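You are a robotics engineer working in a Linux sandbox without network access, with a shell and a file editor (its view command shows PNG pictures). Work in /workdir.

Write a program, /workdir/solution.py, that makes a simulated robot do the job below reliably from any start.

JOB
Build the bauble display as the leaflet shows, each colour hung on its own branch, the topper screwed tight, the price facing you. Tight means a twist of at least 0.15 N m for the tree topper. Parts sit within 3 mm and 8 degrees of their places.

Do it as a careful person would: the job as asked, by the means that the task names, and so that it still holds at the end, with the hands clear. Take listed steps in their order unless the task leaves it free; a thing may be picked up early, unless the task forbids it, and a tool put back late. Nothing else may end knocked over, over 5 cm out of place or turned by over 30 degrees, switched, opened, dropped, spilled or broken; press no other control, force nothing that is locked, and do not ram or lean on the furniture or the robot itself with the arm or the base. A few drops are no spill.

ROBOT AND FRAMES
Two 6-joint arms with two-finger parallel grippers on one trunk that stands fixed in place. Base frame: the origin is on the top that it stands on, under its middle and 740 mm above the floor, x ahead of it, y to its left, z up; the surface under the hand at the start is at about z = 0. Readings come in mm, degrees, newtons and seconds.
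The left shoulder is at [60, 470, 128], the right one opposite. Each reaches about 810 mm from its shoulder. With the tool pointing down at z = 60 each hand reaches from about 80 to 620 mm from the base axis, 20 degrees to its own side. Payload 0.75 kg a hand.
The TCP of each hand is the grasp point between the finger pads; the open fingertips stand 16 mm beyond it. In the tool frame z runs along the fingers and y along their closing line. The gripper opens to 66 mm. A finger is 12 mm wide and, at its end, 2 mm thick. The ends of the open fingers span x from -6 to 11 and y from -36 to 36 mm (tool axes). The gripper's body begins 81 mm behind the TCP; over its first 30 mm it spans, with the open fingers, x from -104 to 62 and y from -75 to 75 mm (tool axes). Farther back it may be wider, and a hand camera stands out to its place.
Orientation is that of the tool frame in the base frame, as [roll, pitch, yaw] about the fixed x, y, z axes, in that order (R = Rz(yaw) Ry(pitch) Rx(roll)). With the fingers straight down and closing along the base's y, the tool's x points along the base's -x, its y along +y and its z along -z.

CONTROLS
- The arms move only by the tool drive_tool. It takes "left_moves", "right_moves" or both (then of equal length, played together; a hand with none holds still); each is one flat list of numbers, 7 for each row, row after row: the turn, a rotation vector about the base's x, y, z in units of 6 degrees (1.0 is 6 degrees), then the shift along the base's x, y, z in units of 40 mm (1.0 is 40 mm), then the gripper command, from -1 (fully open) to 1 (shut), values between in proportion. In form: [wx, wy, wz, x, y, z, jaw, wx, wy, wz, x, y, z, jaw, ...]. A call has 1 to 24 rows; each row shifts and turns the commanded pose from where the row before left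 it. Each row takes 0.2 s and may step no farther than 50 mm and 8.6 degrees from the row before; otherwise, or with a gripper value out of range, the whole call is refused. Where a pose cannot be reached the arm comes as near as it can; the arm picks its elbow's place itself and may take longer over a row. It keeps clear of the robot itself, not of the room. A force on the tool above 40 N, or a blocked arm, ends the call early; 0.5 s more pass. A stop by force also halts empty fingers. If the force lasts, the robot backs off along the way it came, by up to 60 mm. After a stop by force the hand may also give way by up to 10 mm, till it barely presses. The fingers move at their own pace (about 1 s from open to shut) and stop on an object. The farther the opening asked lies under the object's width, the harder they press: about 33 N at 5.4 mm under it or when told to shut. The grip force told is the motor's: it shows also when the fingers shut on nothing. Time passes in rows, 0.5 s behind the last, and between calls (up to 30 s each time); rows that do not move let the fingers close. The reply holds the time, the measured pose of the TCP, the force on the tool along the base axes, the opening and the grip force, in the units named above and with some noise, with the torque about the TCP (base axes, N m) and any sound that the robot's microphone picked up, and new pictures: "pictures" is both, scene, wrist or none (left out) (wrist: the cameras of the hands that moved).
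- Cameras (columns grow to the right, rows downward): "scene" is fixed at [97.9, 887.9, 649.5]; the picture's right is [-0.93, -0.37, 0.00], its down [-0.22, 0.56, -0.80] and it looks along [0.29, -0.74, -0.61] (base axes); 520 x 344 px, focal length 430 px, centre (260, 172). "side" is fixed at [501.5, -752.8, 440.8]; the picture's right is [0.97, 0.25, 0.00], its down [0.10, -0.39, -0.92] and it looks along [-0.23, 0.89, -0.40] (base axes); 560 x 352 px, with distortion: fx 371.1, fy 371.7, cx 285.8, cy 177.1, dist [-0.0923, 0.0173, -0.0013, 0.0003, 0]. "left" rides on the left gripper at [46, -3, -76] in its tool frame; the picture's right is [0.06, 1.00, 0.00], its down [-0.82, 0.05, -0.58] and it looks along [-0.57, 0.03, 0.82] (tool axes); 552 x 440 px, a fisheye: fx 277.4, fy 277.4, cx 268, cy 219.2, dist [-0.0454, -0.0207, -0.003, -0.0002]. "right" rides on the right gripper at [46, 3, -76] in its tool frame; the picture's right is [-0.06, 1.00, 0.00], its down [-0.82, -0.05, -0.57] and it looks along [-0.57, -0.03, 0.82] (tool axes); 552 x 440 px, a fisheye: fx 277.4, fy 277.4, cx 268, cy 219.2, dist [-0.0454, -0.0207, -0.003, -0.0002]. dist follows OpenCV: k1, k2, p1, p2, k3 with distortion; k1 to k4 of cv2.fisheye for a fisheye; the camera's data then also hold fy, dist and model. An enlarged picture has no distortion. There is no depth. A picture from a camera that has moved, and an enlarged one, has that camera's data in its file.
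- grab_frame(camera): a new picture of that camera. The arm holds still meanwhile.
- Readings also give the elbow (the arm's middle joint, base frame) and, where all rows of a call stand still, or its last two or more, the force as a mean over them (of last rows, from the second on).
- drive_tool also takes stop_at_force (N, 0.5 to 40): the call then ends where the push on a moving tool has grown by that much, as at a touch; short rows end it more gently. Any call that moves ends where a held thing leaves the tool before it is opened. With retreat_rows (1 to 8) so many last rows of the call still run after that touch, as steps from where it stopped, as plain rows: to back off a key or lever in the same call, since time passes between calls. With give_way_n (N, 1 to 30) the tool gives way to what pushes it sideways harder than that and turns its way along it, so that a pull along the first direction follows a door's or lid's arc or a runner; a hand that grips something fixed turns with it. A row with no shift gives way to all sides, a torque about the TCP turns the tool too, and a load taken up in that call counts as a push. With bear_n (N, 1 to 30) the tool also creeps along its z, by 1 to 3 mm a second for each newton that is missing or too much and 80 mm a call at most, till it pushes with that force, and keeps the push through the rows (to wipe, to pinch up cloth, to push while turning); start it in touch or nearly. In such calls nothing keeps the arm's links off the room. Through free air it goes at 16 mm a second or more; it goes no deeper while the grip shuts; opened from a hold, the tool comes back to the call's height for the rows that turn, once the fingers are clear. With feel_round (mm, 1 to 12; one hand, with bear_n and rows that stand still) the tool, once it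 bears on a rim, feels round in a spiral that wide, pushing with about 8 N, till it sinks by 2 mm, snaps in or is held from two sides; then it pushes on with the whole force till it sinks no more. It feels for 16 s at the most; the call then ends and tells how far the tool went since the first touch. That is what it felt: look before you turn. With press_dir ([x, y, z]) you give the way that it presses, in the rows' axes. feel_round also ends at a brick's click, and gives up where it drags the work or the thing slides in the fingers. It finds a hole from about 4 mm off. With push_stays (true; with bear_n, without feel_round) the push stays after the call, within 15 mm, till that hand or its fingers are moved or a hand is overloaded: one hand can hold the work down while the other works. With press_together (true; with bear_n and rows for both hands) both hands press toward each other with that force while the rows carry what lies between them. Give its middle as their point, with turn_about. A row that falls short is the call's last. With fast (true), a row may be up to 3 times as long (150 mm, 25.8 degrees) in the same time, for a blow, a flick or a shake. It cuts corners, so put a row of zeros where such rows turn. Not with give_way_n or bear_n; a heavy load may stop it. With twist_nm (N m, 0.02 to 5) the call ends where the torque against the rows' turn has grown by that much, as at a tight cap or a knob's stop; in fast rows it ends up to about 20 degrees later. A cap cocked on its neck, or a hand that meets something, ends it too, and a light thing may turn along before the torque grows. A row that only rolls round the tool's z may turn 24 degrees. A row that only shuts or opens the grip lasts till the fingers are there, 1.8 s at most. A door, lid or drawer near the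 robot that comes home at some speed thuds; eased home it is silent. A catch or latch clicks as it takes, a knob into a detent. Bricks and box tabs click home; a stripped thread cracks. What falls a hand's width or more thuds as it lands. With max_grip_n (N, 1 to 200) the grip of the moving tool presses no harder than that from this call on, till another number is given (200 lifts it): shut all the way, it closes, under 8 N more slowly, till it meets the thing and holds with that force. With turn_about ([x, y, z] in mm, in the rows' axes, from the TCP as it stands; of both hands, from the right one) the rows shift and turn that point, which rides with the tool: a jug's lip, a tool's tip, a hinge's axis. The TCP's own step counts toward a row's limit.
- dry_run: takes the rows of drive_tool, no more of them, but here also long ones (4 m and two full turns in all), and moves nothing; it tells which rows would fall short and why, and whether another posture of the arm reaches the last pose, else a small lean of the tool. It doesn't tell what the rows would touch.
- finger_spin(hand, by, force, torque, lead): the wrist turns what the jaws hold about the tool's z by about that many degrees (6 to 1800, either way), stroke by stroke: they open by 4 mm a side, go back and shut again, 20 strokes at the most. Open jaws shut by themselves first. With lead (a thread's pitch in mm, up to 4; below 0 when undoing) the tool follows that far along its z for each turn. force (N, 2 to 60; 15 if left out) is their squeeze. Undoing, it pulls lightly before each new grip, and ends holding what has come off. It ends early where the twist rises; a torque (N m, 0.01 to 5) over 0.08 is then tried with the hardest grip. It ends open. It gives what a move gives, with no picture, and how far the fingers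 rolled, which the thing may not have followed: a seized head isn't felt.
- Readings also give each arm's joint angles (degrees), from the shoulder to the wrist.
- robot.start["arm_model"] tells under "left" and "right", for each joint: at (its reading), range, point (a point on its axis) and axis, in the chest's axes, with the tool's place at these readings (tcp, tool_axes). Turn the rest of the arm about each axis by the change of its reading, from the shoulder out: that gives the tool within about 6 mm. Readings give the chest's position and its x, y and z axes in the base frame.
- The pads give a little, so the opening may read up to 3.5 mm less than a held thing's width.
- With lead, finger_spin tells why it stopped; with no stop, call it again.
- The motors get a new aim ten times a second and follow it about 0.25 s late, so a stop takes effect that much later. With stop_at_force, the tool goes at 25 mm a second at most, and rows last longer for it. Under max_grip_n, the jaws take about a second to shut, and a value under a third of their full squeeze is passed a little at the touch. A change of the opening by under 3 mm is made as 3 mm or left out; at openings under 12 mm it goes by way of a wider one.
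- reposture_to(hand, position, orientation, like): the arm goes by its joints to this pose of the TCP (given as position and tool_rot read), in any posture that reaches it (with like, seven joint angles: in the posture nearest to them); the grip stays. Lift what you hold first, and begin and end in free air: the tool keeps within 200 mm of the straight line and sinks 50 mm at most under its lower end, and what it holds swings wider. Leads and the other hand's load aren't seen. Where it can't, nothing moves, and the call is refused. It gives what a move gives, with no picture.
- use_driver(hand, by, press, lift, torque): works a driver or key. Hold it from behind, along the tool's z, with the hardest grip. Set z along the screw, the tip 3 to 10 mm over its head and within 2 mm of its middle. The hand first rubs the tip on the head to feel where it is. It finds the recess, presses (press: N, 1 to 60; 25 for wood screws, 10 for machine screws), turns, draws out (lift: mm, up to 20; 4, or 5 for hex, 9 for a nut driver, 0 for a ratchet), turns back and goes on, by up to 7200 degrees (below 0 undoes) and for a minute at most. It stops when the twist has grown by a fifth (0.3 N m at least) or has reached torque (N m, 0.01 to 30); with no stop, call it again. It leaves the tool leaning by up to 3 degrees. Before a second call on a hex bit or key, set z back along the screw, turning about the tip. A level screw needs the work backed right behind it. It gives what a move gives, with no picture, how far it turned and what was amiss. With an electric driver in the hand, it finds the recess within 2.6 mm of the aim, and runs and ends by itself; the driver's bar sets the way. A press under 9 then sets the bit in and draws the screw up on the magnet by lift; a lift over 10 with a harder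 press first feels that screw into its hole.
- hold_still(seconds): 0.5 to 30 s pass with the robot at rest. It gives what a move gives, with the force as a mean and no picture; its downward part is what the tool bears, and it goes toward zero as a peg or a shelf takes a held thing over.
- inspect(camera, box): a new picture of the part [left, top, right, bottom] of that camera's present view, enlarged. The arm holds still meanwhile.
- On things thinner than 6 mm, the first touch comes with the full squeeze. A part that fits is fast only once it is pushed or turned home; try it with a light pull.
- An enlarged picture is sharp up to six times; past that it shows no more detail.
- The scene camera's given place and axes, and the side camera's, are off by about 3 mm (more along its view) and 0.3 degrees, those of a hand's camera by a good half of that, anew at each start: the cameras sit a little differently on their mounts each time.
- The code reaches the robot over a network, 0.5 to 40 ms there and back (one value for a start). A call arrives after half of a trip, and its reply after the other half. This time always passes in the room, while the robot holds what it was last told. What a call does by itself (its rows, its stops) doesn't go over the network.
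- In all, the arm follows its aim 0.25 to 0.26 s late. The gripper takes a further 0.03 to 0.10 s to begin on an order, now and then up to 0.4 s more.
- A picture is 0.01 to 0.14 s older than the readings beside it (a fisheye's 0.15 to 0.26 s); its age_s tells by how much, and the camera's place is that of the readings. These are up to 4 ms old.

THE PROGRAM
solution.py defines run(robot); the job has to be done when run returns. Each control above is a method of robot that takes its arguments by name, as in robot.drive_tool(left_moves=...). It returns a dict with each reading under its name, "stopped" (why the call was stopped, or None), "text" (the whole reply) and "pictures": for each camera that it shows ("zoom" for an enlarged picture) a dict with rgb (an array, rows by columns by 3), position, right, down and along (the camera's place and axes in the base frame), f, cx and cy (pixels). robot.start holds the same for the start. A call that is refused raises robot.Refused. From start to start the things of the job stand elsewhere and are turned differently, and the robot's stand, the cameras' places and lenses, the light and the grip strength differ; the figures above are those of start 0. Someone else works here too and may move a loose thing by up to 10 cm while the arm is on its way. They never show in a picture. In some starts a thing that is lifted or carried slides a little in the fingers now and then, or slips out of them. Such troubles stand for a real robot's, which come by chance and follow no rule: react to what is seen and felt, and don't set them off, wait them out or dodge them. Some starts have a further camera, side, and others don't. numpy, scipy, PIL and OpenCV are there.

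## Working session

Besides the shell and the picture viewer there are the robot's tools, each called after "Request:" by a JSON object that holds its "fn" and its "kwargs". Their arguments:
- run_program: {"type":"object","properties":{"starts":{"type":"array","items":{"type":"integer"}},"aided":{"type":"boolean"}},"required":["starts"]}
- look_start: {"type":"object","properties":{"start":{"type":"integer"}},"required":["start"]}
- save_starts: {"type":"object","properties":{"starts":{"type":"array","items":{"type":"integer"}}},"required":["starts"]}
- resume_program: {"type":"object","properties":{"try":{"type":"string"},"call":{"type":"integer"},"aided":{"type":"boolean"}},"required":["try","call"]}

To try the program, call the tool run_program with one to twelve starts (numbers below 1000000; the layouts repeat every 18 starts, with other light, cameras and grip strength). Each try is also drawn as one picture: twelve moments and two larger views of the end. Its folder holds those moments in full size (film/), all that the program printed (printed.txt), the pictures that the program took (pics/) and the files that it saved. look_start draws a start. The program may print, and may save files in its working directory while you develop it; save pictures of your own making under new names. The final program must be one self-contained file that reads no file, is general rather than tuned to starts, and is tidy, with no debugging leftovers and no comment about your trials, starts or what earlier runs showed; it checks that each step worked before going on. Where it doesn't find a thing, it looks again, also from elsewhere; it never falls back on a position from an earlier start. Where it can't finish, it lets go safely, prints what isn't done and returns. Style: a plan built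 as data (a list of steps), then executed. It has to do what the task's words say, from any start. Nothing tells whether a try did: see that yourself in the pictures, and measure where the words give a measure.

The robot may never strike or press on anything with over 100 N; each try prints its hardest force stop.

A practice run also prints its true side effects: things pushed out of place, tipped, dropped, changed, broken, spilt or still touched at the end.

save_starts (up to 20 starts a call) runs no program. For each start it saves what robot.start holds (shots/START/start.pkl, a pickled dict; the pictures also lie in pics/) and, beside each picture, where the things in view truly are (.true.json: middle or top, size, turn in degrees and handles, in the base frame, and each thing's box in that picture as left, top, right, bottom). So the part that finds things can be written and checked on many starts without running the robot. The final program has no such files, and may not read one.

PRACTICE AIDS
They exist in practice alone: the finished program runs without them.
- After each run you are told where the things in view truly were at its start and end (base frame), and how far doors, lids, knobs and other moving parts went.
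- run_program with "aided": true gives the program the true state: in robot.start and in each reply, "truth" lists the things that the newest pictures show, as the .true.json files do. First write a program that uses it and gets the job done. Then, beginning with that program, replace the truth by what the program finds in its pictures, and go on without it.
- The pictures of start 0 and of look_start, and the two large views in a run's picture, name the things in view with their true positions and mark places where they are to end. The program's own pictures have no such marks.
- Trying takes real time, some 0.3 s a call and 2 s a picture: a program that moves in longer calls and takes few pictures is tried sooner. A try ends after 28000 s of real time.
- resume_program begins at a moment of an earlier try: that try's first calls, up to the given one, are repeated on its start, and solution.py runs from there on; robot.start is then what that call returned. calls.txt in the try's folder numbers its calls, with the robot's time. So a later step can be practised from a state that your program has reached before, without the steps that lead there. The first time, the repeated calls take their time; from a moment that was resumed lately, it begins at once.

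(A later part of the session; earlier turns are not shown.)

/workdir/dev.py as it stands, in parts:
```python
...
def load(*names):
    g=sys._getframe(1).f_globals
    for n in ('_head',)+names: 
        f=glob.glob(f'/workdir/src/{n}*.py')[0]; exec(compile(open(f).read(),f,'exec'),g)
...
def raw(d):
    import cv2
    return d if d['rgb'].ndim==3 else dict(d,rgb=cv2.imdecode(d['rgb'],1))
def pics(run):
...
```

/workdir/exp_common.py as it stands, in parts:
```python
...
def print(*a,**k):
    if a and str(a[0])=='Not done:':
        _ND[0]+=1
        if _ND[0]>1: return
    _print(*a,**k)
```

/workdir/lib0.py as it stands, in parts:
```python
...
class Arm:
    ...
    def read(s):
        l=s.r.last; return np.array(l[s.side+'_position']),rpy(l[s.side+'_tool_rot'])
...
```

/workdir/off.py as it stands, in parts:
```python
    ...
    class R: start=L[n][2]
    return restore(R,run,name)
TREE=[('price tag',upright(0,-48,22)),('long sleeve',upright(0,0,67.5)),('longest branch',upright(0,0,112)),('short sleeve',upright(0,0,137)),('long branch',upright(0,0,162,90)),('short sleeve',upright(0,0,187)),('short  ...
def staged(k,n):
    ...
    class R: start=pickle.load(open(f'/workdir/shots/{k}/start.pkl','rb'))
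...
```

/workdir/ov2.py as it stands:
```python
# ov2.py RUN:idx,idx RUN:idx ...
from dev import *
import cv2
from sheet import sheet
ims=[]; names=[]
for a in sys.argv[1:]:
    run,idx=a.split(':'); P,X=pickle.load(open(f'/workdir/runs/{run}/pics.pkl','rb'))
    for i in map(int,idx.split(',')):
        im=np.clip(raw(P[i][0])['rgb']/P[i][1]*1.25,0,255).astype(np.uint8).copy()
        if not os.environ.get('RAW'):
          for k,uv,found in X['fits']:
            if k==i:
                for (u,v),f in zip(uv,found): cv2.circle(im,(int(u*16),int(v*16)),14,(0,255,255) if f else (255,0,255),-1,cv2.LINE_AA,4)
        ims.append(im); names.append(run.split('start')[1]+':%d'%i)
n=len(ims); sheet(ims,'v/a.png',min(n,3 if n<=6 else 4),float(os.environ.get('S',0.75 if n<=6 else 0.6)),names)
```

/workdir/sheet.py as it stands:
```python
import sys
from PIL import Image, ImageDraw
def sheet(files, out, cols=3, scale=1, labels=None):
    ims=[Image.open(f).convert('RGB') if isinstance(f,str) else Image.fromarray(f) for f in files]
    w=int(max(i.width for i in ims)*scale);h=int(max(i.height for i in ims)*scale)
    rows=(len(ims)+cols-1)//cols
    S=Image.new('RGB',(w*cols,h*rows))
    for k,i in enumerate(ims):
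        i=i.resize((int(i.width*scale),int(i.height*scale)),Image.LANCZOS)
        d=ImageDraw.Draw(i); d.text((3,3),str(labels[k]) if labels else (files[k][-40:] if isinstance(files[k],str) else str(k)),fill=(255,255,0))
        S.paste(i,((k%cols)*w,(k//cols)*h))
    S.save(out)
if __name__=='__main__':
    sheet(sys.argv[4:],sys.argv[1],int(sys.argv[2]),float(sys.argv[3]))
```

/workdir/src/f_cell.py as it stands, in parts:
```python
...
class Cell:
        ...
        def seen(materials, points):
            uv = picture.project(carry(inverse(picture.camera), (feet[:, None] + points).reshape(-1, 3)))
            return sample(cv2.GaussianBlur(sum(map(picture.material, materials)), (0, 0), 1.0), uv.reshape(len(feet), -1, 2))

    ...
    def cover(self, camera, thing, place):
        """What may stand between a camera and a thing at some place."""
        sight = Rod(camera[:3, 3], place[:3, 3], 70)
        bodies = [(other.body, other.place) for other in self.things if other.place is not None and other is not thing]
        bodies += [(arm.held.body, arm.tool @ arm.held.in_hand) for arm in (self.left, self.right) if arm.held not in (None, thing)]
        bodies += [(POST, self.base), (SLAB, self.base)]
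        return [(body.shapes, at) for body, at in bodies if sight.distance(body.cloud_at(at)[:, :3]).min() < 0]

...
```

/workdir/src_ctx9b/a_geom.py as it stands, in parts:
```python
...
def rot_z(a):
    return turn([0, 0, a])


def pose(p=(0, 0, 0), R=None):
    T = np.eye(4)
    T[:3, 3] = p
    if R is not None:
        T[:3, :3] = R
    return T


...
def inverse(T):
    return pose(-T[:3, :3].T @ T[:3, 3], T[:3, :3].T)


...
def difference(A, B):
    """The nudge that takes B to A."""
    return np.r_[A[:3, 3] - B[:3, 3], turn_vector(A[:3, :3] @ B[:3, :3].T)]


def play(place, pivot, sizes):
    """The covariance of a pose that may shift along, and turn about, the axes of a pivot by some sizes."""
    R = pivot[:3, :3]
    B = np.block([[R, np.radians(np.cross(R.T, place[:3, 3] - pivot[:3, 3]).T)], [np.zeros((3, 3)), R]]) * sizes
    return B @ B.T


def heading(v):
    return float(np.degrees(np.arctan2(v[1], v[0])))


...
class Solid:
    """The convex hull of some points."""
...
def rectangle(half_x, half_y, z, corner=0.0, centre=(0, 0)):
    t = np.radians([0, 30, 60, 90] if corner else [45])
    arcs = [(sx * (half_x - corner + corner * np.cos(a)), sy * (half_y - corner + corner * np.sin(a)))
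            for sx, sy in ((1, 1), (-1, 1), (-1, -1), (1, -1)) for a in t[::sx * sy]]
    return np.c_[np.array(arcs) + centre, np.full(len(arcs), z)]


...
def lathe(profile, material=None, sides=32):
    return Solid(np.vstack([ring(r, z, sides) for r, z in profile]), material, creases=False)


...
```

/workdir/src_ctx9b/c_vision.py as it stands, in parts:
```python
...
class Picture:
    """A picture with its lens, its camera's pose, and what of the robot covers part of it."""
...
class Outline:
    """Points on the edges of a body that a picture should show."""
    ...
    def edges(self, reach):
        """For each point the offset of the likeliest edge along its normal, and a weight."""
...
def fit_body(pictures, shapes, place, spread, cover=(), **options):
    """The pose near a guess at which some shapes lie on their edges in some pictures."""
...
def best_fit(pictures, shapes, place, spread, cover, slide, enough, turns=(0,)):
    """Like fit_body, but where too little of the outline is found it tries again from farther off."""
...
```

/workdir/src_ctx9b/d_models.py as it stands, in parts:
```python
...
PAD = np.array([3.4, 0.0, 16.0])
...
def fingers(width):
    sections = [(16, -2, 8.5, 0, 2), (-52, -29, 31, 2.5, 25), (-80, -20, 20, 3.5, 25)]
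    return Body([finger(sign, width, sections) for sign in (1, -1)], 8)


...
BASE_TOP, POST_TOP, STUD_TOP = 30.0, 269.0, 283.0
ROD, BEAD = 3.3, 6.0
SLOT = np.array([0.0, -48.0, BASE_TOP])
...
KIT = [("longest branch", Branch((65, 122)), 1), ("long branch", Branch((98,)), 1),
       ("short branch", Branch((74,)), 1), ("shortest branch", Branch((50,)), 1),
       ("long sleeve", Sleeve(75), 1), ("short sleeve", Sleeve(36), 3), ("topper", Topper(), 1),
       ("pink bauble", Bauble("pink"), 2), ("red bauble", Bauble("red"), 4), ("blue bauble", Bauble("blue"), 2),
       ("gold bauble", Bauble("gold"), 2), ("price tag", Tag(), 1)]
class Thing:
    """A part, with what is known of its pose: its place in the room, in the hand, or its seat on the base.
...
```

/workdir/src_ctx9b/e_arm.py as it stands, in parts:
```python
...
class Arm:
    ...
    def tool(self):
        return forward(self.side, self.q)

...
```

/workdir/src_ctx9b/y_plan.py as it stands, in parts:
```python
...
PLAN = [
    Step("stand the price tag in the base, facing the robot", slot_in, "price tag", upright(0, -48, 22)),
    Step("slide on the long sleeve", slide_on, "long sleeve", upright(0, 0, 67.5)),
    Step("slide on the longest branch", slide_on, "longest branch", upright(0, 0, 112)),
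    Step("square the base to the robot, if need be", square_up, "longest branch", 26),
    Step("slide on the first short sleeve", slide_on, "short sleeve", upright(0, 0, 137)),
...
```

```bash
cd /workdir && export OMP_NUM_THREADS=1 OPENBLAS_NUM_THREADS=1 && S=0.8 python ov2.py 040_start2023:65,66,67; for r in 040_start2248 040_start2676 040_start2786; do sed -n '/mark s5/,/mark s6/p' runs/$r/notes.txt | grep -A14 take | tail -14 | cut -c1-120; done
```

```text
334 take long branch [0.7 1.2 -0.4] 23.5
337 match long branch pic63 sup 0.94/318 [-0.6 0.7 0.2 0.8 0.4 0.2]
343 match long branch pic64 sup 0.92/319 [-0.1 -0.1 0.2 0.1 -0.0 0.3]
346 match long branch pic65 sup 0.93/321 [-0.0 -0.2 -0.0 -0.0 -0.0 0.2]
346 post pic64,65 sup 0.61/154,0.90/83 [-0.9 -0.3 0.5 -0.1 0.0 0.0]
349 stud [-0.9 -0.0 -0.4] [-0.8 -0.7 -5.5] [4.8 -7.7 6.7]
350 down -25.0 0 [0.6 -1.0 9.2 -0.8 -1.4 -0.1] [-1.3 -3.0 16.1] None
351 down -25.0 2 [0.1 -0.3 8.4 -1.0 -1.1 -0.4] [-4.5 9.0 1.4] None
352 down -25.0 -2 [-0.1 0.5 3.3 -0.8 -0.1 0.2] [3.2 -12.4 5.6] None
353 down -59.0 0 [-0.4 0.1 0.8 -0.1 -0.1 -0.2] [-2.1 0.7 8.0] None
354 down -93.0 0 [-0.2 -0.0 2.3 -0.2 -0.1 -0.0] [-2.8 3.4 9.3] None
355 down -127.0 0 [-0.4 0.0 -0.2 -0.1 -0.2 0.1] [-0.7 -1.2 5.8] None
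359 match long branch pic66 sup 0.90/287 [0.2 0.0 0.0 -0.0 -0.1 -0.1]
359 == mark s6
315 match long branch pic60 sup 0.87/325 [-1.0 0.7 0.1 0.8 0.4 0.2]
321 match long branch pic61 sup 0.89/328 [-0.1 -0.4 0.3 -0.2 0.1 0.2]
324 match long branch pic62 sup 0.91/328 [0.1 -0.4 -0.0 -0.1 -0.0 0.2]
324 post pic61,62 sup 0.61/153,0.91/74 [-0.8 -1.2 0.2 -0.1 -0.0 -0.0]
327 stud [-0.3 0.2 0.8] [-1.3 1.6 0.5] [6.8 -16.1 10.9]
331 stud [-0.1 -0.8 -0.6] [-0.1 -0.5 -9.2] [8.7 -16.1 6.9]
332 down -25.0 0 [0.6 -0.3 9.5 0.1 -1.4 -0.2] [0.4 -7.3 20.3] None
333 down -25.0 2 [-0.6 0.0 9.1 -0.4 -0.7 -0.2] [-8.6 13.4 1.1] None
334 down -25.0 -2 [-1.2 0.4 2.1 -0.4 -0.1 -0.0] [4.6 -15.4 7.3] None
335 down -59.0 0 [-0.3 0.6 2.4 0.1 0.0 0.1] [-3.3 -0.6 10.3] None
336 down -93.0 0 [-0.4 0.9 -0.2 0.1 -0.1 0.4] [0.5 -1.9 7.0] None
337 down -127.0 0 [-0.2 1.2 1.8 -0.1 -0.0 0.3] [-1.8 -1.9 8.1] None
341 match long branch pic63 sup 0.81/270 [0.2 0.8 0.1 -0.1 0.2 0.2]
341 == mark s6
309 take long branch [-0.2 -0.1 -0.2] 23.2
312 match long branch pic59 sup 0.90/341 [-0.4 0.9 0.4 0.8 0.6 0.2]
319 match long branch pic60 sup 0.89/341 [0.0 0.3 0.2 0.0 0.1 0.2]
322 match long branch pic61 sup 0.90/341 [0.0 0.3 -0.0 0.1 -0.0 0.2]
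322 post pic60,61 sup 0.64/156,0.89/74 [0.0 0.6 0.6 0.1 0.0 -0.0]
325 stud [0.6 -0.6 -0.6] [-0.5 0.6 -9.0] [4.9 -13.9 6.3]
326 down -25.0 0 [0.4 -0.7 10.6 -0.6 -1.4 -0.5] [-1.8 -6.3 19.6] None
327 down -25.0 2 [-0.8 -0.0 9.3 -0.9 -1.0 -0.2] [-6.8 14.3 2.9] None
328 down -25.0 -2 [-0.7 0.1 2.2 -0.4 -0.2 -0.1] [2.7 -13.1 7.2] None
329 down -59.0 0 [0.0 0.4 2.0 -0.1 -0.3 0.0] [-0.5 -1.7 7.5] None
330 down -93.0 0 [-0.1 0.2 1.2 -0.1 -0.4 -0.1] [1.5 -0.4 8.4] None
331 down -127.0 0 [0.1 -0.0 2.9 -0.2 0.1 0.0] [-3.5 -1.7 7.6] None
335 match long branch pic62 sup 0.83/266 [1.1 -0.1 -0.1 0.0 0.0 -0.0]
335 == mark s6
```

View /workdir/v/a.png

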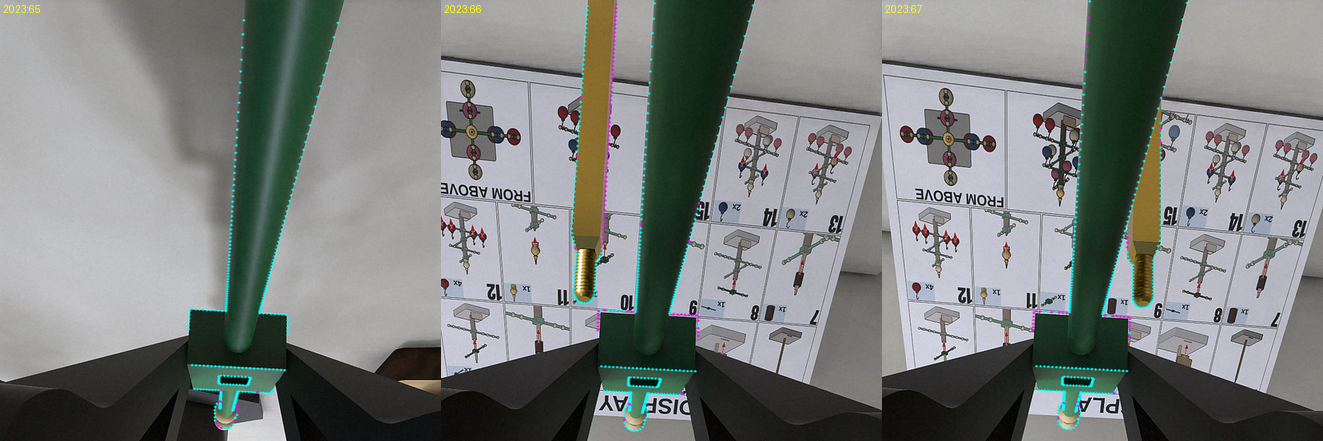

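```bash
cd /workdir && export OMP_NUM_THREADS=1 OPENBLAS_NUM_THREADS=1 && cat t61.py; python t61.py 040_start2023:66:130,230,260,390 040_start2023:66:180,370,340,500 040_start2023:65:220,370,380,500; python - <<'E'
import glob,re
for d in sorted(glob.glob('runs/036*')+glob.glob('runs/040*')):
    out=[]; t=[]; sup=''
    for l in open(d+'/notes.txt'):
        w=l.split()
        if w[1]=='post': sup=','.join(x.split('/')[0][1:] for x in w[4].split(','))
        if w[1]=='down' and w[3]!='0': t.append(w[3])
        if w[1]=='==':
            if w[3] in('s3','s6','s8','s10'): out.append('%s %s %s'%(w[3],sup,','.join(t)))
            t=[]
    print(d[5:].ljust(14),*[o.ljust(21) for o in out])
E
```

```text
# t61.py RUN:idx:x0,y0,x1,y1 ... crops with overlay
from dev import *
import cv2
out=[]
for a in sys.argv[1:]:
    run,i,box=a.split(':'); i=int(i); x0,y0,x1,y1=map(int,box.split(',')); P,X=pickle.load(open(f'/workdir/runs/{run}/pics.pkl','rb'))
    im=np.clip((raw(P[i][0])['rgb']/P[i][1]/255)**0.7*290,0,255).astype(np.uint8)[y0:y1,x0:x1]; s=560/(y1-y0); im=cv2.resize(im,None,fx=s,fy=s,interpolation=cv2.INTER_CUBIC)
    for k,uv,found in X['fits']:
        if k==i:
            for (u,v),f in zip((uv-[x0,y0]+.5)*s-.5,found): cv2.circle(im,(int(u*16),int(v*16)),20,(0,255,255) if f else (255,0,255),-1,cv2.LINE_AA,4)
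    out.append(im)
cv2.imwrite('v/a.png',np.hstack(out)[...,::-1])
036_start1018  s3 .55,.00 2          s6 .62,.93 2,-2       s8 .74,.00            s10 .70,.91          
036_start103   s3 .64,.00 2          s6 .61,.84 2,-2       s8 .73,.85            s10 .82,.89          
036_start1128 
036_start1238  s3 .58,.93 2          s6 .61,.90 2,-2       s8 .70,.79 2          s10 .73,.80          
036_start1347  s3 .58,.95            s6 .58,.86            s8 .62,.82            s10 .84,.82          
036_start218   s3 .61,.95            s6 .60,.87 2          s8 .63,.92            s10 .82,.80 2,-2     
036_start327   s3 .77,.91            s6 .60,.90 2          s8 .47,.94            s10 .80,.83          
036_start551   s3 .61,.84            s6 .66,.84            s8 .59,.77            s10 .80,.84          
036_start674   s3 .64,.97 2          s6 .59,.84 2          s8 .77,.84            s10 .82,.77          
036_start720   s3 .52,.00            s6 .61,.82            s8 .60,.00            s10 .82,.83 2        
036_start833   s3 .71,.90            s6 .63,.77 2          s8 .77,.86            s10 .84,.82          
036_start906   s3 .60,.95            s6 .64,.80            s8 .61,.90            s10 .79,.85 2        
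040_start1801  s3 .71,.85            s6 .61,.83            s8 .69,.86            s10 .77,.88 2        
040_start1912  s3 .68,.97 2          s6 .60,.89            s8 .63,.89            s10 .81,.86          
040_start2023  s3 .58,.00           
040_start2133  s3 .68,.85            s6 .61,.91            s8 .64,.82            s10 .80,.81 2        
040_start2248  s3 .60,.97 2          s6 .61,.90 2,-2       s8 .64,.91            s10 .82,.89 2        
040_start2357  s3 .63,.93            s6 .62,.84            s8 .66,.84            s10 .83,.80          
040_start2454  s3 .63,.99            s6 .58,.84 2,2,-2     s8 .77,.68 2          s10 .83,.84 2        
040_start2564  s3 .68,.95 2          s6 .63,.87 2,-2       s8 .76,.85 2          s10 .71,.82          
040_start2676  s3 .55,.00            s6 .61,.91 2,-2       s8 .51,.95 2          s10 .68,.84          
040_start2786  s3 .62,.95 2          s6 .64,.89 2,-2       s8 .72,.84            s10 .81,.74          
040_start2895  s3 .52,.00            s6 .61,.97 2          s8 .55,.92            s10 .80,.89          
040_start3009 
```

View /workdir/v/a.png

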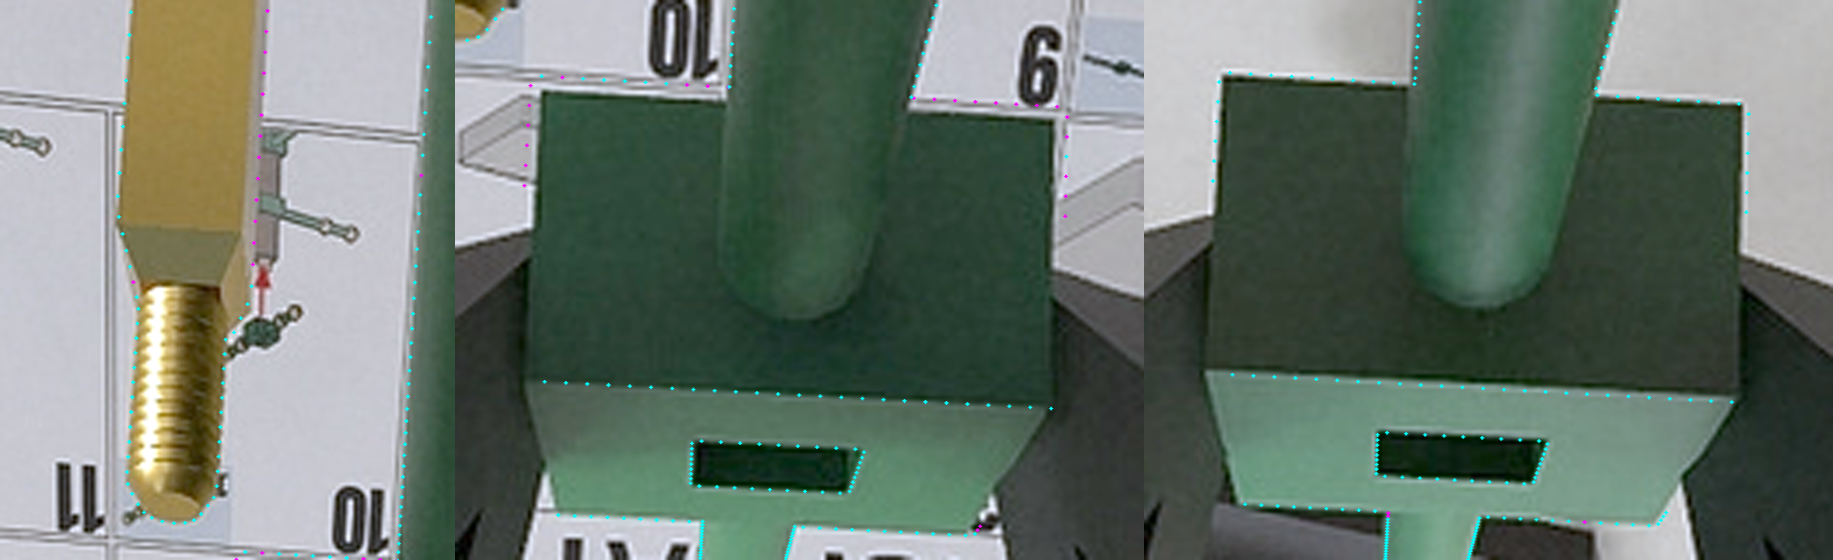

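```bash
cd /workdir && export OMP_NUM_THREADS=1 OPENBLAS_NUM_THREADS=1 && cat dev.py; cat > t67.py <<'E'
# collect the pictures at the post
from off import *
import re
out=[]
for d in sorted(glob.glob('runs/036*')+glob.glob('runs/04*')):
    P,X=pickle.load(open(d+'/pics.pkl','rb')); S=pickle.load(open(d+'/states.pkl','rb'))[0]; M={}
    for m in X['matches']: M[m[0],m[1]]=m
    last=None; seen=set(); lift=None; prev=''
    for l in open(d+'/notes.txt'):
        w=l.split()
        if w[1]=='==': last=w[3]
        if ' take ' in prev and w[1]=='match': lift=int(re.search(r'pic(\d+)',l)[1])
        prev=l
        if w[1]=='post' and last not in seen and last!='ready':
            seen.add(last); idx=[lift]+list(map(int,w[2][3:].split(','))); name=PLAN[int(last[1:])].part
            out.append(dict(run=d[5:],mark=last,name=name,idx=idx,pics=[P[i] for i in idx],m=[M[i,name] for i in idx],S=S[last],post=np.array(re.findall(r'\[(.*?)\]',l)[0].split(),float)))
pickle.dump(out,open('posts.pkl','wb')); print(len(out))
E
python t67.py; ls -la posts.pkl
```

```text
import pickle,glob,os,sys
import numpy as np
np.set_printoptions(precision=2,suppress=True,linewidth=170)
def load(*names):
    g=sys._getframe(1).f_globals
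    for n in ('_head',)+names: 
        f=glob.glob(f'/workdir/src/{n}*.py')[0]; exec(compile(open(f).read(),f,'exec'),g)
def log(run): return pickle.load(open(glob.glob(f'/workdir/runs/{run}/log.pkl')[0],'rb'))
def draw(fit,k=0,scale=1,gain=1.2):
    import cv2
    pics=[]
    for o in fit.outlines:
        if not any(o.picture is p for p in pics): pics.append(o.picture)
    pic=pics[k]; im=cv2.resize(np.clip(pic.colour*gain,0,255).astype(np.uint8),None,fx=scale,fy=scale,interpolation=cv2.INTER_CUBIC)
    P=fit.places(fit.x); i=0
    for o,pl in zip(fit.outlines,P):
        n=len(o.uv)
        if o.picture is pic:
            for (u,v),f in zip(o.pixels(pl),fit.found[i:i+n]): cv2.circle(im,(int(((u+.5)*scale-.5)*16),int(((v+.5)*scale-.5)*16)),14,(0,255,255) if f else (255,0,255),-1,cv2.LINE_AA,4)
        i+=n
    return im
def campose(p):
    from scipy.spatial.transform import Rotation
    T=np.eye(4); T[:3,3]=p['position']; T[:3,:3]=Rotation.from_matrix(np.array([p['right'],p['down'],p['along']]).T).as_matrix(); return T
def raw(d):
    import cv2
    return d if d['rgb'].ndim==3 else dict(d,rgb=cv2.imdecode(d['rgb'],1))
def pics(run):
    import sys
    G=sys._getframe(1).f_globals
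    P,X=pickle.load(open(glob.glob(f'/workdir/runs/{run}/pics.pkl')[0],'rb'))
    class Lazy:
        def __init__(s): s.c={}; s.raw=P
        def __len__(s): return len(P)
        def __getitem__(s,i):
            if i not in s.c:
                d,t,c,cov,last=P[i]; d=raw(d); w=last and last[2 if last[1]=='left' else 3]
                s.c[i]=G['Picture'](d,t,c,[(G['fingers'](round(w+1)).shapes,p,m) for p,m in cov[:1]])
            return s.c[i]
    return Lazy(),X
193
-rw-r--r-- 1 agent agent 51913057 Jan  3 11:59 posts.pkl
```

```bash
cd /workdir && export OMP_NUM_THREADS=1 OPENBLAS_NUM_THREADS=1 && cat > pl.py <<'E'
from off import *
D=pickle.load(open('posts.pkl','rb')); KINDS={n:k for n,k,c in KIT}
def pic(e,k):
    d,t,c,cov,last=e['pics'][k]; return Picture(raw(d),t,c,[(fingers(round(last[2]+1)).shapes,p,m) for p,m in cov[:1]])
Picture.__init__=_pi if False else Picture.__init__
E
cat > t68.py <<'E'
from pl import *
import off; Picture.__init__=off._pi
# hub alone fitted freely, then signed offsets (mm, outward) of each feature
np.set_printoptions(precision=2)
for name in ('longest branch','long branch','short branch','shortest branch'):
    rows=[]; k=KINDS[name]
    for e in [e for e in D if e['name']==name][:22]:
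        p=pic(e,0); pl=e['m'][0][2]; seen=inverse(p.camera)@pl
        o=Outline(p,k.body.shapes,seen,p.cover); off_,tr=o.edges(5); eye=inverse(seen)[:3,3]; mm=off_*np.linalg.norm(o.points-eye,axis=1)/p.f; x=o.points
        sgn=np.sign(eye[0]); X=x[:,0]*sgn
        groups=dict(rod20=(X>13)&(X<30),rod40=(X>30)&(X<48)&(abs(x[:,1])<3.5),rod60=(X>58)&(abs(x[:,1])<3.5),far=(X<-13)&(X>-45),side=(abs(X-12)<.1)&(abs(abs(x[:,1])-12)<.1),bottom=(abs(X-12)<.1)&(x[:,2]<-6.9),fartop=(abs(X+12)<.1),hole=(abs(abs(x[:,1])-4.15)<.01)&(abs(X)<4.2))
        rows.append([np.median(mm[g&(tr>.3)]) if (g&(tr>.3)).sum()>2 else np.nan for g in groups.values()])
    print(name,list(groups),np.nanmedian(rows,0),np.nanstd(rows,0),eye)
E
python t68.py 2>&1 | grep -v -i warn
```

```text
  print(name,list(groups),np.nanmedian(rows,0),np.nanstd(rows,0),eye)
  var = nanvar(a, axis=axis, dtype=dtype, out=out, ddof=ddof,
longest branch ['rod20', 'rod40', 'rod60', 'far', 'side', 'bottom', 'fartop', 'hole'] [0.18 0.16 0.12 0.19 0.01 0.04 0.01 0.02] [0.03 0.02 0.03 0.06 0.02 0.03 0.02 0.04] [95.45  3.91 31.79]
long branch ['rod20', 'rod40', 'rod60', 'far', 'side', 'bottom', 'fartop', 'hole'] [ 0.1   0.05  0.    0.14 -0.19 -0.02  0.03 -0.04] [0.04 0.02 0.   0.1  0.04 0.05 0.02 0.03] [94.74  3.74 30.52]
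short branch ['rod20', 'rod40', 'rod60', 'far', 'side', 'bottom', 'fartop', 'hole'] [ 0.2   0.17  0.19  0.32  0.02  0.04 -0.01  0.01] [0.05 0.03 0.07 0.23 0.03 0.03 0.02 0.04] [-94.55  -4.01  32.04]
shortest branch ['rod20', 'rod40', 'rod60', 'far', 'side', 'bottom', 'fartop', 'hole'] [  nan  0.03  0.02 -0.07  0.03  0.05 -0.01  0.02] [ nan 0.03 0.01 0.04 0.02 0.03 0.03 0.03] [95.61  4.15 31.37]
```

```bash
cd /workdir && export OMP_NUM_THREADS=1 OPENBLAS_NUM_THREADS=1 && sed -i 's/^ROD, BEAD = 3.3, 6.0/ROD, BEAD = 3.5, 6.0/' src/d_models.py && ./mk.sh full.py && cat > t69.py <<'E'
from pl import *
import off; Picture.__init__=off._pi
import warnings; warnings.simplefilter('ignore')
np.set_printoptions(precision=2)
def post(h=4,zc=265,ht=2.9,r=2.9,ch=1.5,rt=2.0): return [Solid(np.vstack([rectangle(h,h,BASE_TOP),rectangle(h,h,zc),rectangle(ht,ht,POST_TOP)]),"brass",creases=False),lathe([(r,POST_TOP),(r,STUD_TOP-ch),(rt,STUD_TOP)],"brass",16)]
things=[Thing(n,k) for n,k,c in KIT for _ in range(c)]; top=pose((0,0,POST_TOP))
for par in eval(sys.argv[1]):
  shapes=post(**par); print(par)
  for mark in ('s1','s2','s5','s6','s7','s9','s10'):
    rows=[]
    for e in [e for e in D if e['mark']==mark][::2]:
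        k=KINDS[e['name']]; ps=[pic(e,1),pic(e,2)]; base=e['S']['base']
        for p,m in zip(ps,e['m'][1:]): p.cover.append((k.body.shapes,inverse(p.camera)@m[2],0.5))
        fitted=[(t.body.shapes,x[0]) for t,x in zip(things,e['S']['things']) if x[2] is not None]
        b,fit=best_fit(ps,shapes,base,play(base,base@top,[4,4,2,.4,.4,3]),fitted,60,0.8)
        o=fit.outlines[0]; o=Outline(ps[0],shapes,inverse(ps[0].camera)@b,ps[0].cover+[(s,inverse(ps[0].camera)@at,.5) for s,at in fitted]); off_,tr=o.edges(5); eye=(inverse(b)@ps[0].camera)[:3,3]; mm=off_*np.linalg.norm(o.points-eye,axis=1)/ps[0].f; z=o.points[:,2]
        groups=dict(post=(z<263),cham=(z>265.5)&(z<268.8),stud=(z>270)&(z<280),tipc=(z>281.6)&(z<282.95),tip=z>282.95)
        rows.append([np.mean(mm[g&(tr>.3)]) if (g&(tr>.3)).sum()>0 else np.nan for g in groups.values()]+[fit.support[0],*difference(b@top,base@top)[[0,1,2,5]]])
    print('  ',mark,np.nanmedian(rows,0),np.nanstd(rows,0)[5:])
E
python t69.py "[{},dict(h=3.8,ht=2.5,rt=1.7)]"
```

```text
{}
   s1 [-0.87  0.14  0.1   0.01 -0.01  0.63 -0.33 -0.25  0.61 -0.15] [0.09 0.82 0.67 0.49 0.37]
   s2 [-0.14  0.16  0.02 -0.02  0.    0.81 -0.2   0.07  0.38 -6.54] [0.08 0.57 0.62 0.54 3.47]
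   s5 [-0.19  0.14  0.06 -0.03  0.08  0.75 -0.21 -0.26  0.65 -5.9 ] [0.07 0.76 0.49 0.42 0.79]
   s6 [ 0.02  0.2   0.09  0.01  0.08  0.92 -0.42 -0.34  0.6   0.  ] [0.07 0.73 0.48 0.32 0.45]
   s7 [-0.09  0.16  0.04 -0.    0.06  0.72 -0.51 -0.31  0.47 -4.94] [0.07 0.57 0.63 0.5  2.33]
   s9 [-0.53  0.17  0.04 -0.02  0.1   0.81 -0.04 -0.23  0.4  -0.01] [0.05 0.63 0.47 0.43 0.13]
   s10 [  nan   nan  0.12  0.1   0.04  0.96  0.04 -0.68 -0.03 -0.08] [0.03 0.58 0.58 0.28 0.12]
{'h': 3.8, 'ht': 2.5, 'rt': 1.7}
   s1 [-0.64  0.77  0.08  0.04  0.01  0.57 -0.29  0.01  0.93 -0.2 ] [0.12 0.69 0.65 0.79 0.89]
   s2 [-0.03  0.61 -0.06  0.05 -0.04  0.76 -0.28  1.19  1.01 -5.4 ] [0.04 0.58 0.65 0.52 1.03]
   s5 [-0.03  0.44  0.01 -0.04  0.05  0.77 -1.19 -0.43  1.28 -5.46] [0.02 0.77 0.55 0.41 1.17]
   s6 [ 0.42  0.48  0.08  0.01  0.06  0.62 -0.73 -0.2   1.06  1.11] [0.07 0.77 0.51 0.36 1.98]
   s7 [ 0.04  0.55 -0.02  0.03  0.13  0.72 -0.62  0.61  1.13 -4.19] [0.03 0.55 0.71 0.55 1.  ]
   s9 [-0.3   0.39  0.04  0.03  0.06  0.7  -0.04 -0.24  0.69 -0.34] [0.05 0.63 0.47 0.41 0.37]
   s10 [  nan   nan  0.13  0.1   0.09  1.    0.01 -0.67  0.13 -0.1 ] [0.07 0.6  0.59 0.26 0.13]
```

```bash
cd /workdir && export OMP_NUM_THREADS=1 OPENBLAS_NUM_THREADS=1 && cat > t70.py <<'E'
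from pl import *
import off; Picture.__init__=off._pi
import warnings; warnings.simplefilter('ignore')
np.set_printoptions(precision=2)
for name in ('longest branch','long branch','short branch','shortest branch'):
    rows=[]; k=KINDS[name]; es=[e for e in D if e['name']==name]
    for e in es:
        mount=e['S']['arms']['left']['mount']; row=[]; inh=None
        for j in range(3):
            p=pic(e,j); m=e['m'][j]; tool=p.camera@inverse(mount); R=rot_z(heading(tool[:3,2]))
            pl=m[3] if inh is None else tool@inh
            f,fit=fit_body([p],k.body.shapes,pl,play(pl,tool@pose(PAD),[3,.4,3,.8,4,.8]),reaches=(14,10,6,4,2.5,2)); inh=inverse(tool)@f
            row+=[fit.support[0],*(difference(f,pl)[:3]@R)[:2]]
        rows.append(row)
    rows=np.array(rows); print(name,np.median(rows,0),rows.std(0))
    for e,r in zip(es,rows):
        if np.abs(r[[1,4,7]]).max()>1: print('   ',e['run'],r)
E
python t70.py
```

```text
longest branch [ 0.97  0.2  -0.07  0.95 -0.11 -0.    0.95 -0.03  0.  ] [0.01 0.32 0.32 0.02 0.05 0.01 0.02 0.04 0.02]
    040_start2023 [ 0.97  1.18  0.49  0.93 -0.06 -0.01  0.95 -0.03  0.  ]
long branch [ 0.97  0.57 -0.05  0.95 -0.15 -0.    0.95  0.03  0.01] [0.12 0.62 0.4  0.12 0.11 0.1  0.12 0.09 0.02]
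    036_start1347 [ 0.96  1.53 -0.2   0.94 -0.38  0.01  0.91  0.03 -0.03]
    040_start1801 [ 0.4  -1.88  0.32  0.4  -0.   -0.49  0.36  0.17 -0.01]
    040_start2133 [ 0.98  1.09 -0.87  0.97 -0.19 -0.04  0.98  0.02  0.04]
    040_start2895 [ 0.96  1.01  0.22  0.96 -0.17 -0.02  0.91  0.02 -0.  ]
short branch [ 0.95  0.43 -0.16  0.96 -0.08 -0.01  0.96 -0.04  0.  ] [0.14 0.44 0.28 0.1  0.3  0.03 0.01 0.09 0.03]
    036_start103 [ 0.97  1.09 -0.16  0.97 -0.17 -0.    0.96 -0.09 -0.02]
    036_start327 [ 0.97  1.13 -0.27  0.97 -0.05  0.02  0.94 -0.02 -0.01]
    036_start906 [ 0.94  1.76 -0.13  0.97 -0.14 -0.02  0.97 -0.05 -0.01]
    040_start1801 [ 0.31 -0.16 -0.19  0.49  1.2   0.12  0.96  0.32  0.09]
shortest branch [ 0.95  0.08 -0.22  0.93 -0.04 -0.01  0.91 -0.02 -0.  ] [0.02 0.18 0.35 0.02 0.25 0.02 0.02 0.02 0.01]
    040_start2454 [ 0.98  0.27 -0.51  0.97  1.1  -0.02  0.95 -0.02 -0.  ]
```

```bash
cd /workdir && export OMP_NUM_THREADS=1 OPENBLAS_NUM_THREADS=1 && for s in 5 7; do sed -n "/mark s$s\$/,/mark s$((s+1))\$/p" runs/040_start1801/notes.txt | tac | sed '/take/q' | tac | cut -c1-110|head -12; done; python - <<'E'
import pickle
D=pickle.load(open('posts.pkl','rb'))
print([e['idx'] for e in D if e['run']=='040_start1801' and e['mark'] in('s5','s7')])
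E
```

```text
311 take long branch [-0.6 -0.3 0.9] 23.0
314 match long branch pic58 sup 0.36/338 [-2.0 2.7 1.4 2.6 1.5 -0.8]
314 match long branch pic58 sup 0.36/338 [-2.0 2.7 1.4 2.6 1.5 -0.8]
314 match long branch pic58 sup 0.87/351 [-0.0 -0.3 4.8 0.4 -0.3 -0.6]
319 match long branch pic59 sup 0.52/343 [3.1 -0.1 -3.7 -0.0 0.2 -0.2]
319 match long branch pic59 sup 0.52/343 [3.1 -0.1 -3.7 -0.0 0.2 -0.2]
319 match long branch pic59 sup 0.91/338 [-0.0 0.2 -4.8 0.1 -0.1 -0.3]
322 match long branch pic60 sup 0.89/347 [0.0 0.2 0.0 0.2 0.0 -0.2]
322 post pic59,60 sup 0.61/153,0.83/90 [0.3 0.4 0.7 -0.1 0.1 -0.0]
325 stud [-0.6 0.1 -0.0] [0.1 -0.1 -9.5] [5.7 -14.5 6.4]
326 down -25.0 0 [0.2 0.2 3.9 -0.4 -0.6 -0.0] [5.9 -14.9 7.0] None
327 down -59.0 0 [0.0 -0.0 0.7 -0.1 -0.3 -0.0] [0.7 -2.6 7.3] None
415 take short branch [-0.8 -0.6 0.8] 23.0
418 match short branch pic74 sup 0.29/311 [0.2 -0.5 -0.4 0.8 0.5 -0.1]
418 match short branch pic74 sup 0.29/311 [0.2 -0.5 -0.4 0.8 0.5 -0.1]
418 match short branch pic74 sup 0.86/339 [0.7 -1.1 3.8 -0.1 -0.2 -0.3]
425 match short branch pic75 sup 0.33/328 [-0.0 -2.4 -2.9 0.8 0.0 -0.1]
425 match short branch pic75 sup 0.33/328 [-0.0 -2.4 -2.9 0.8 0.0 -0.1]
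425 match short branch pic75 sup 0.93/323 [0.3 1.0 -3.9 0.2 -0.1 -0.2]
428 match short branch pic76 sup 0.92/330 [0.3 0.0 0.0 0.0 -0.2 -0.2]
428 post pic75,76 sup 0.69/108,0.86/79 [0.1 0.7 0.7 -0.1 -0.0 -0.0]
431 stud [-0.0 -0.4 0.6] [-0.2 -0.5 -6.4] [12.6 -8.6 6.9]
432 down -25.0 0 [-0.1 -1.2 1.1 -0.3 0.1 0.3] [2.6 0.6 6.0] None
433 down -51.0 0 [-0.2 -1.2 2.3 -0.6 -0.0 -0.0] [2.0 -3.9 8.7] None
[[58, 59, 60], [74, 75, 76]]
```

```bash
cd /workdir && export OMP_NUM_THREADS=1 OPENBLAS_NUM_THREADS=1 && cat > t71.py <<'E'
from off import *
import re
rows=[]
for d in sorted(glob.glob('runs/036*')+glob.glob('runs/04*')):
    S=pickle.load(open(d+'/states.pkl','rb'))[0]; L=open(d+'/notes.txt').read().split('\n'); seg=[]
    for l in L:
        if '== mark' not in l: seg.append(l); continue
        name=l.split()[-1]
        if name=='s11':
            vec=lambda l,k=0:np.array(re.findall(r'\[(.*?)\]',l)[k].split(),float)
            T=S[name]['arms']['left']['aim']; R=rot_z(heading(T[:3,2])); B=S['s10']['base'][:3,:3]
            st=[x for x in seg if ' stud ' in x]; sup=[x.split('sup ')[1][:4] for x in seg if 'match topper' in x]
            print(d[5:].ljust(14),*['%s->%s'%(-vec(x)@R[:,:2],(B@vec(x,1))@R) for x in st],*sup[-4:]); rows.append(np.r_[-vec(st[-1])@R,(B@vec(st[-1],1))@R])
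        seg=[]
print(np.mean(rows,0),np.std(rows,0))
E
python t71.py
```

```text
036_start1018  [-0.5  1.3]->[ 0.7  0.  -9.5] 0.55 0.52 0.52 0.59
036_start103   [ 1.4 -0.2]->[0.6 0.2 0.7] [ 1.7 -0.1]->[ 0.9 -0.2  0.9] [0.2 0.7]->[ 0.4 -0.3 -9.1] 0.52 0.59 0.58 0.58
036_start1238  [-1.2 -0.3]->[-0.3  0.2 -7.4] 0.57 0.61 0.68 0.46
036_start1347  [0.9 0.6]->[ 0.6  0.1 -9.6] 0.50 0.59 0.63 0.51
036_start218   [1.5 0.4]->[ 0.7 -0.6 -9.1] 0.62 0.54 0.58 0.53
036_start327   [-0.2  1.1]->[ 0.2 -0.1 -9.4] 0.53 0.53 0.56 0.56
036_start551   [1.2 0.3]->[1.  0.1 0.9] [ 0.1 -0.4]->[-0.3 -0.1 -8.2] 0.58 0.54 0.54 0.57
036_start674   [-0.1  0.1]->[-0.1 -0.  -7.6] 0.57 0.55 0.55 0.58
036_start720   [0.4 0.4]->[-1.1  0.5 -2. ] [-0.6  0.4]->[-0.2 -0.5 -8.9] 0.60 0.57 0.56 0.62
036_start833   [1.1 0.1]->[ 0.7  0.  -9.7] 0.53 0.59 0.61 0.51
036_start906   [-0.4  1. ]->[ 0.4 -0.5 -7.1] 0.51 0.53 0.53 0.65
040_start1801  [1.1 1.4]->[-0.2  0.1 -0.7] [0.  0.6]->[-0.1 -0.4 -8.8] 0.52 0.52 0.59 0.61
040_start1912  [-0.7 -0.4]->[-0.3 -0.3 -3.1] [-0.1 -1.4]->[-0.2 -0.2 -8.8] 0.61 0.56 0.70 0.59
040_start2133  [-0.   0.3]->[  0.5  -0.5 -10. ] 0.59 0.61 0.62 0.53
040_start2248  [-0.   0.1]->[ 0.1  0.4 -8. ] 0.53 0.53 0.55 0.55
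040_start2357  [-0.7  0.3]->[-0.1  0.3 -8.4] 0.54 0.54 0.54 0.54
040_start2454  [-0.2  1. ]->[ 0.7 -0.4 -7.9] 0.64 0.59 0.59 0.54
040_start2564  [-0.6 -0.3]->[ 0.2  0.3 -8.6] 0.47 0.53 0.53 0.50
040_start2676  [ 0.5 -0.1]->[-0.5 -0.7 -9. ] 0.55 0.58 0.62 0.65
040_start2786  [0.1 1.4]->[ 0.   0.2 -8.1] 0.65 0.58 0.63 0.60
040_start2895  [0.2 0.6]->[-0.2 -0.4 -8.4] 0.53 0.58 0.58 0.58
[ 0.   0.4 -0.3  0.2 -0.1 -8.6] [0.6 0.6 0.9 0.4 0.3 0.8]
```

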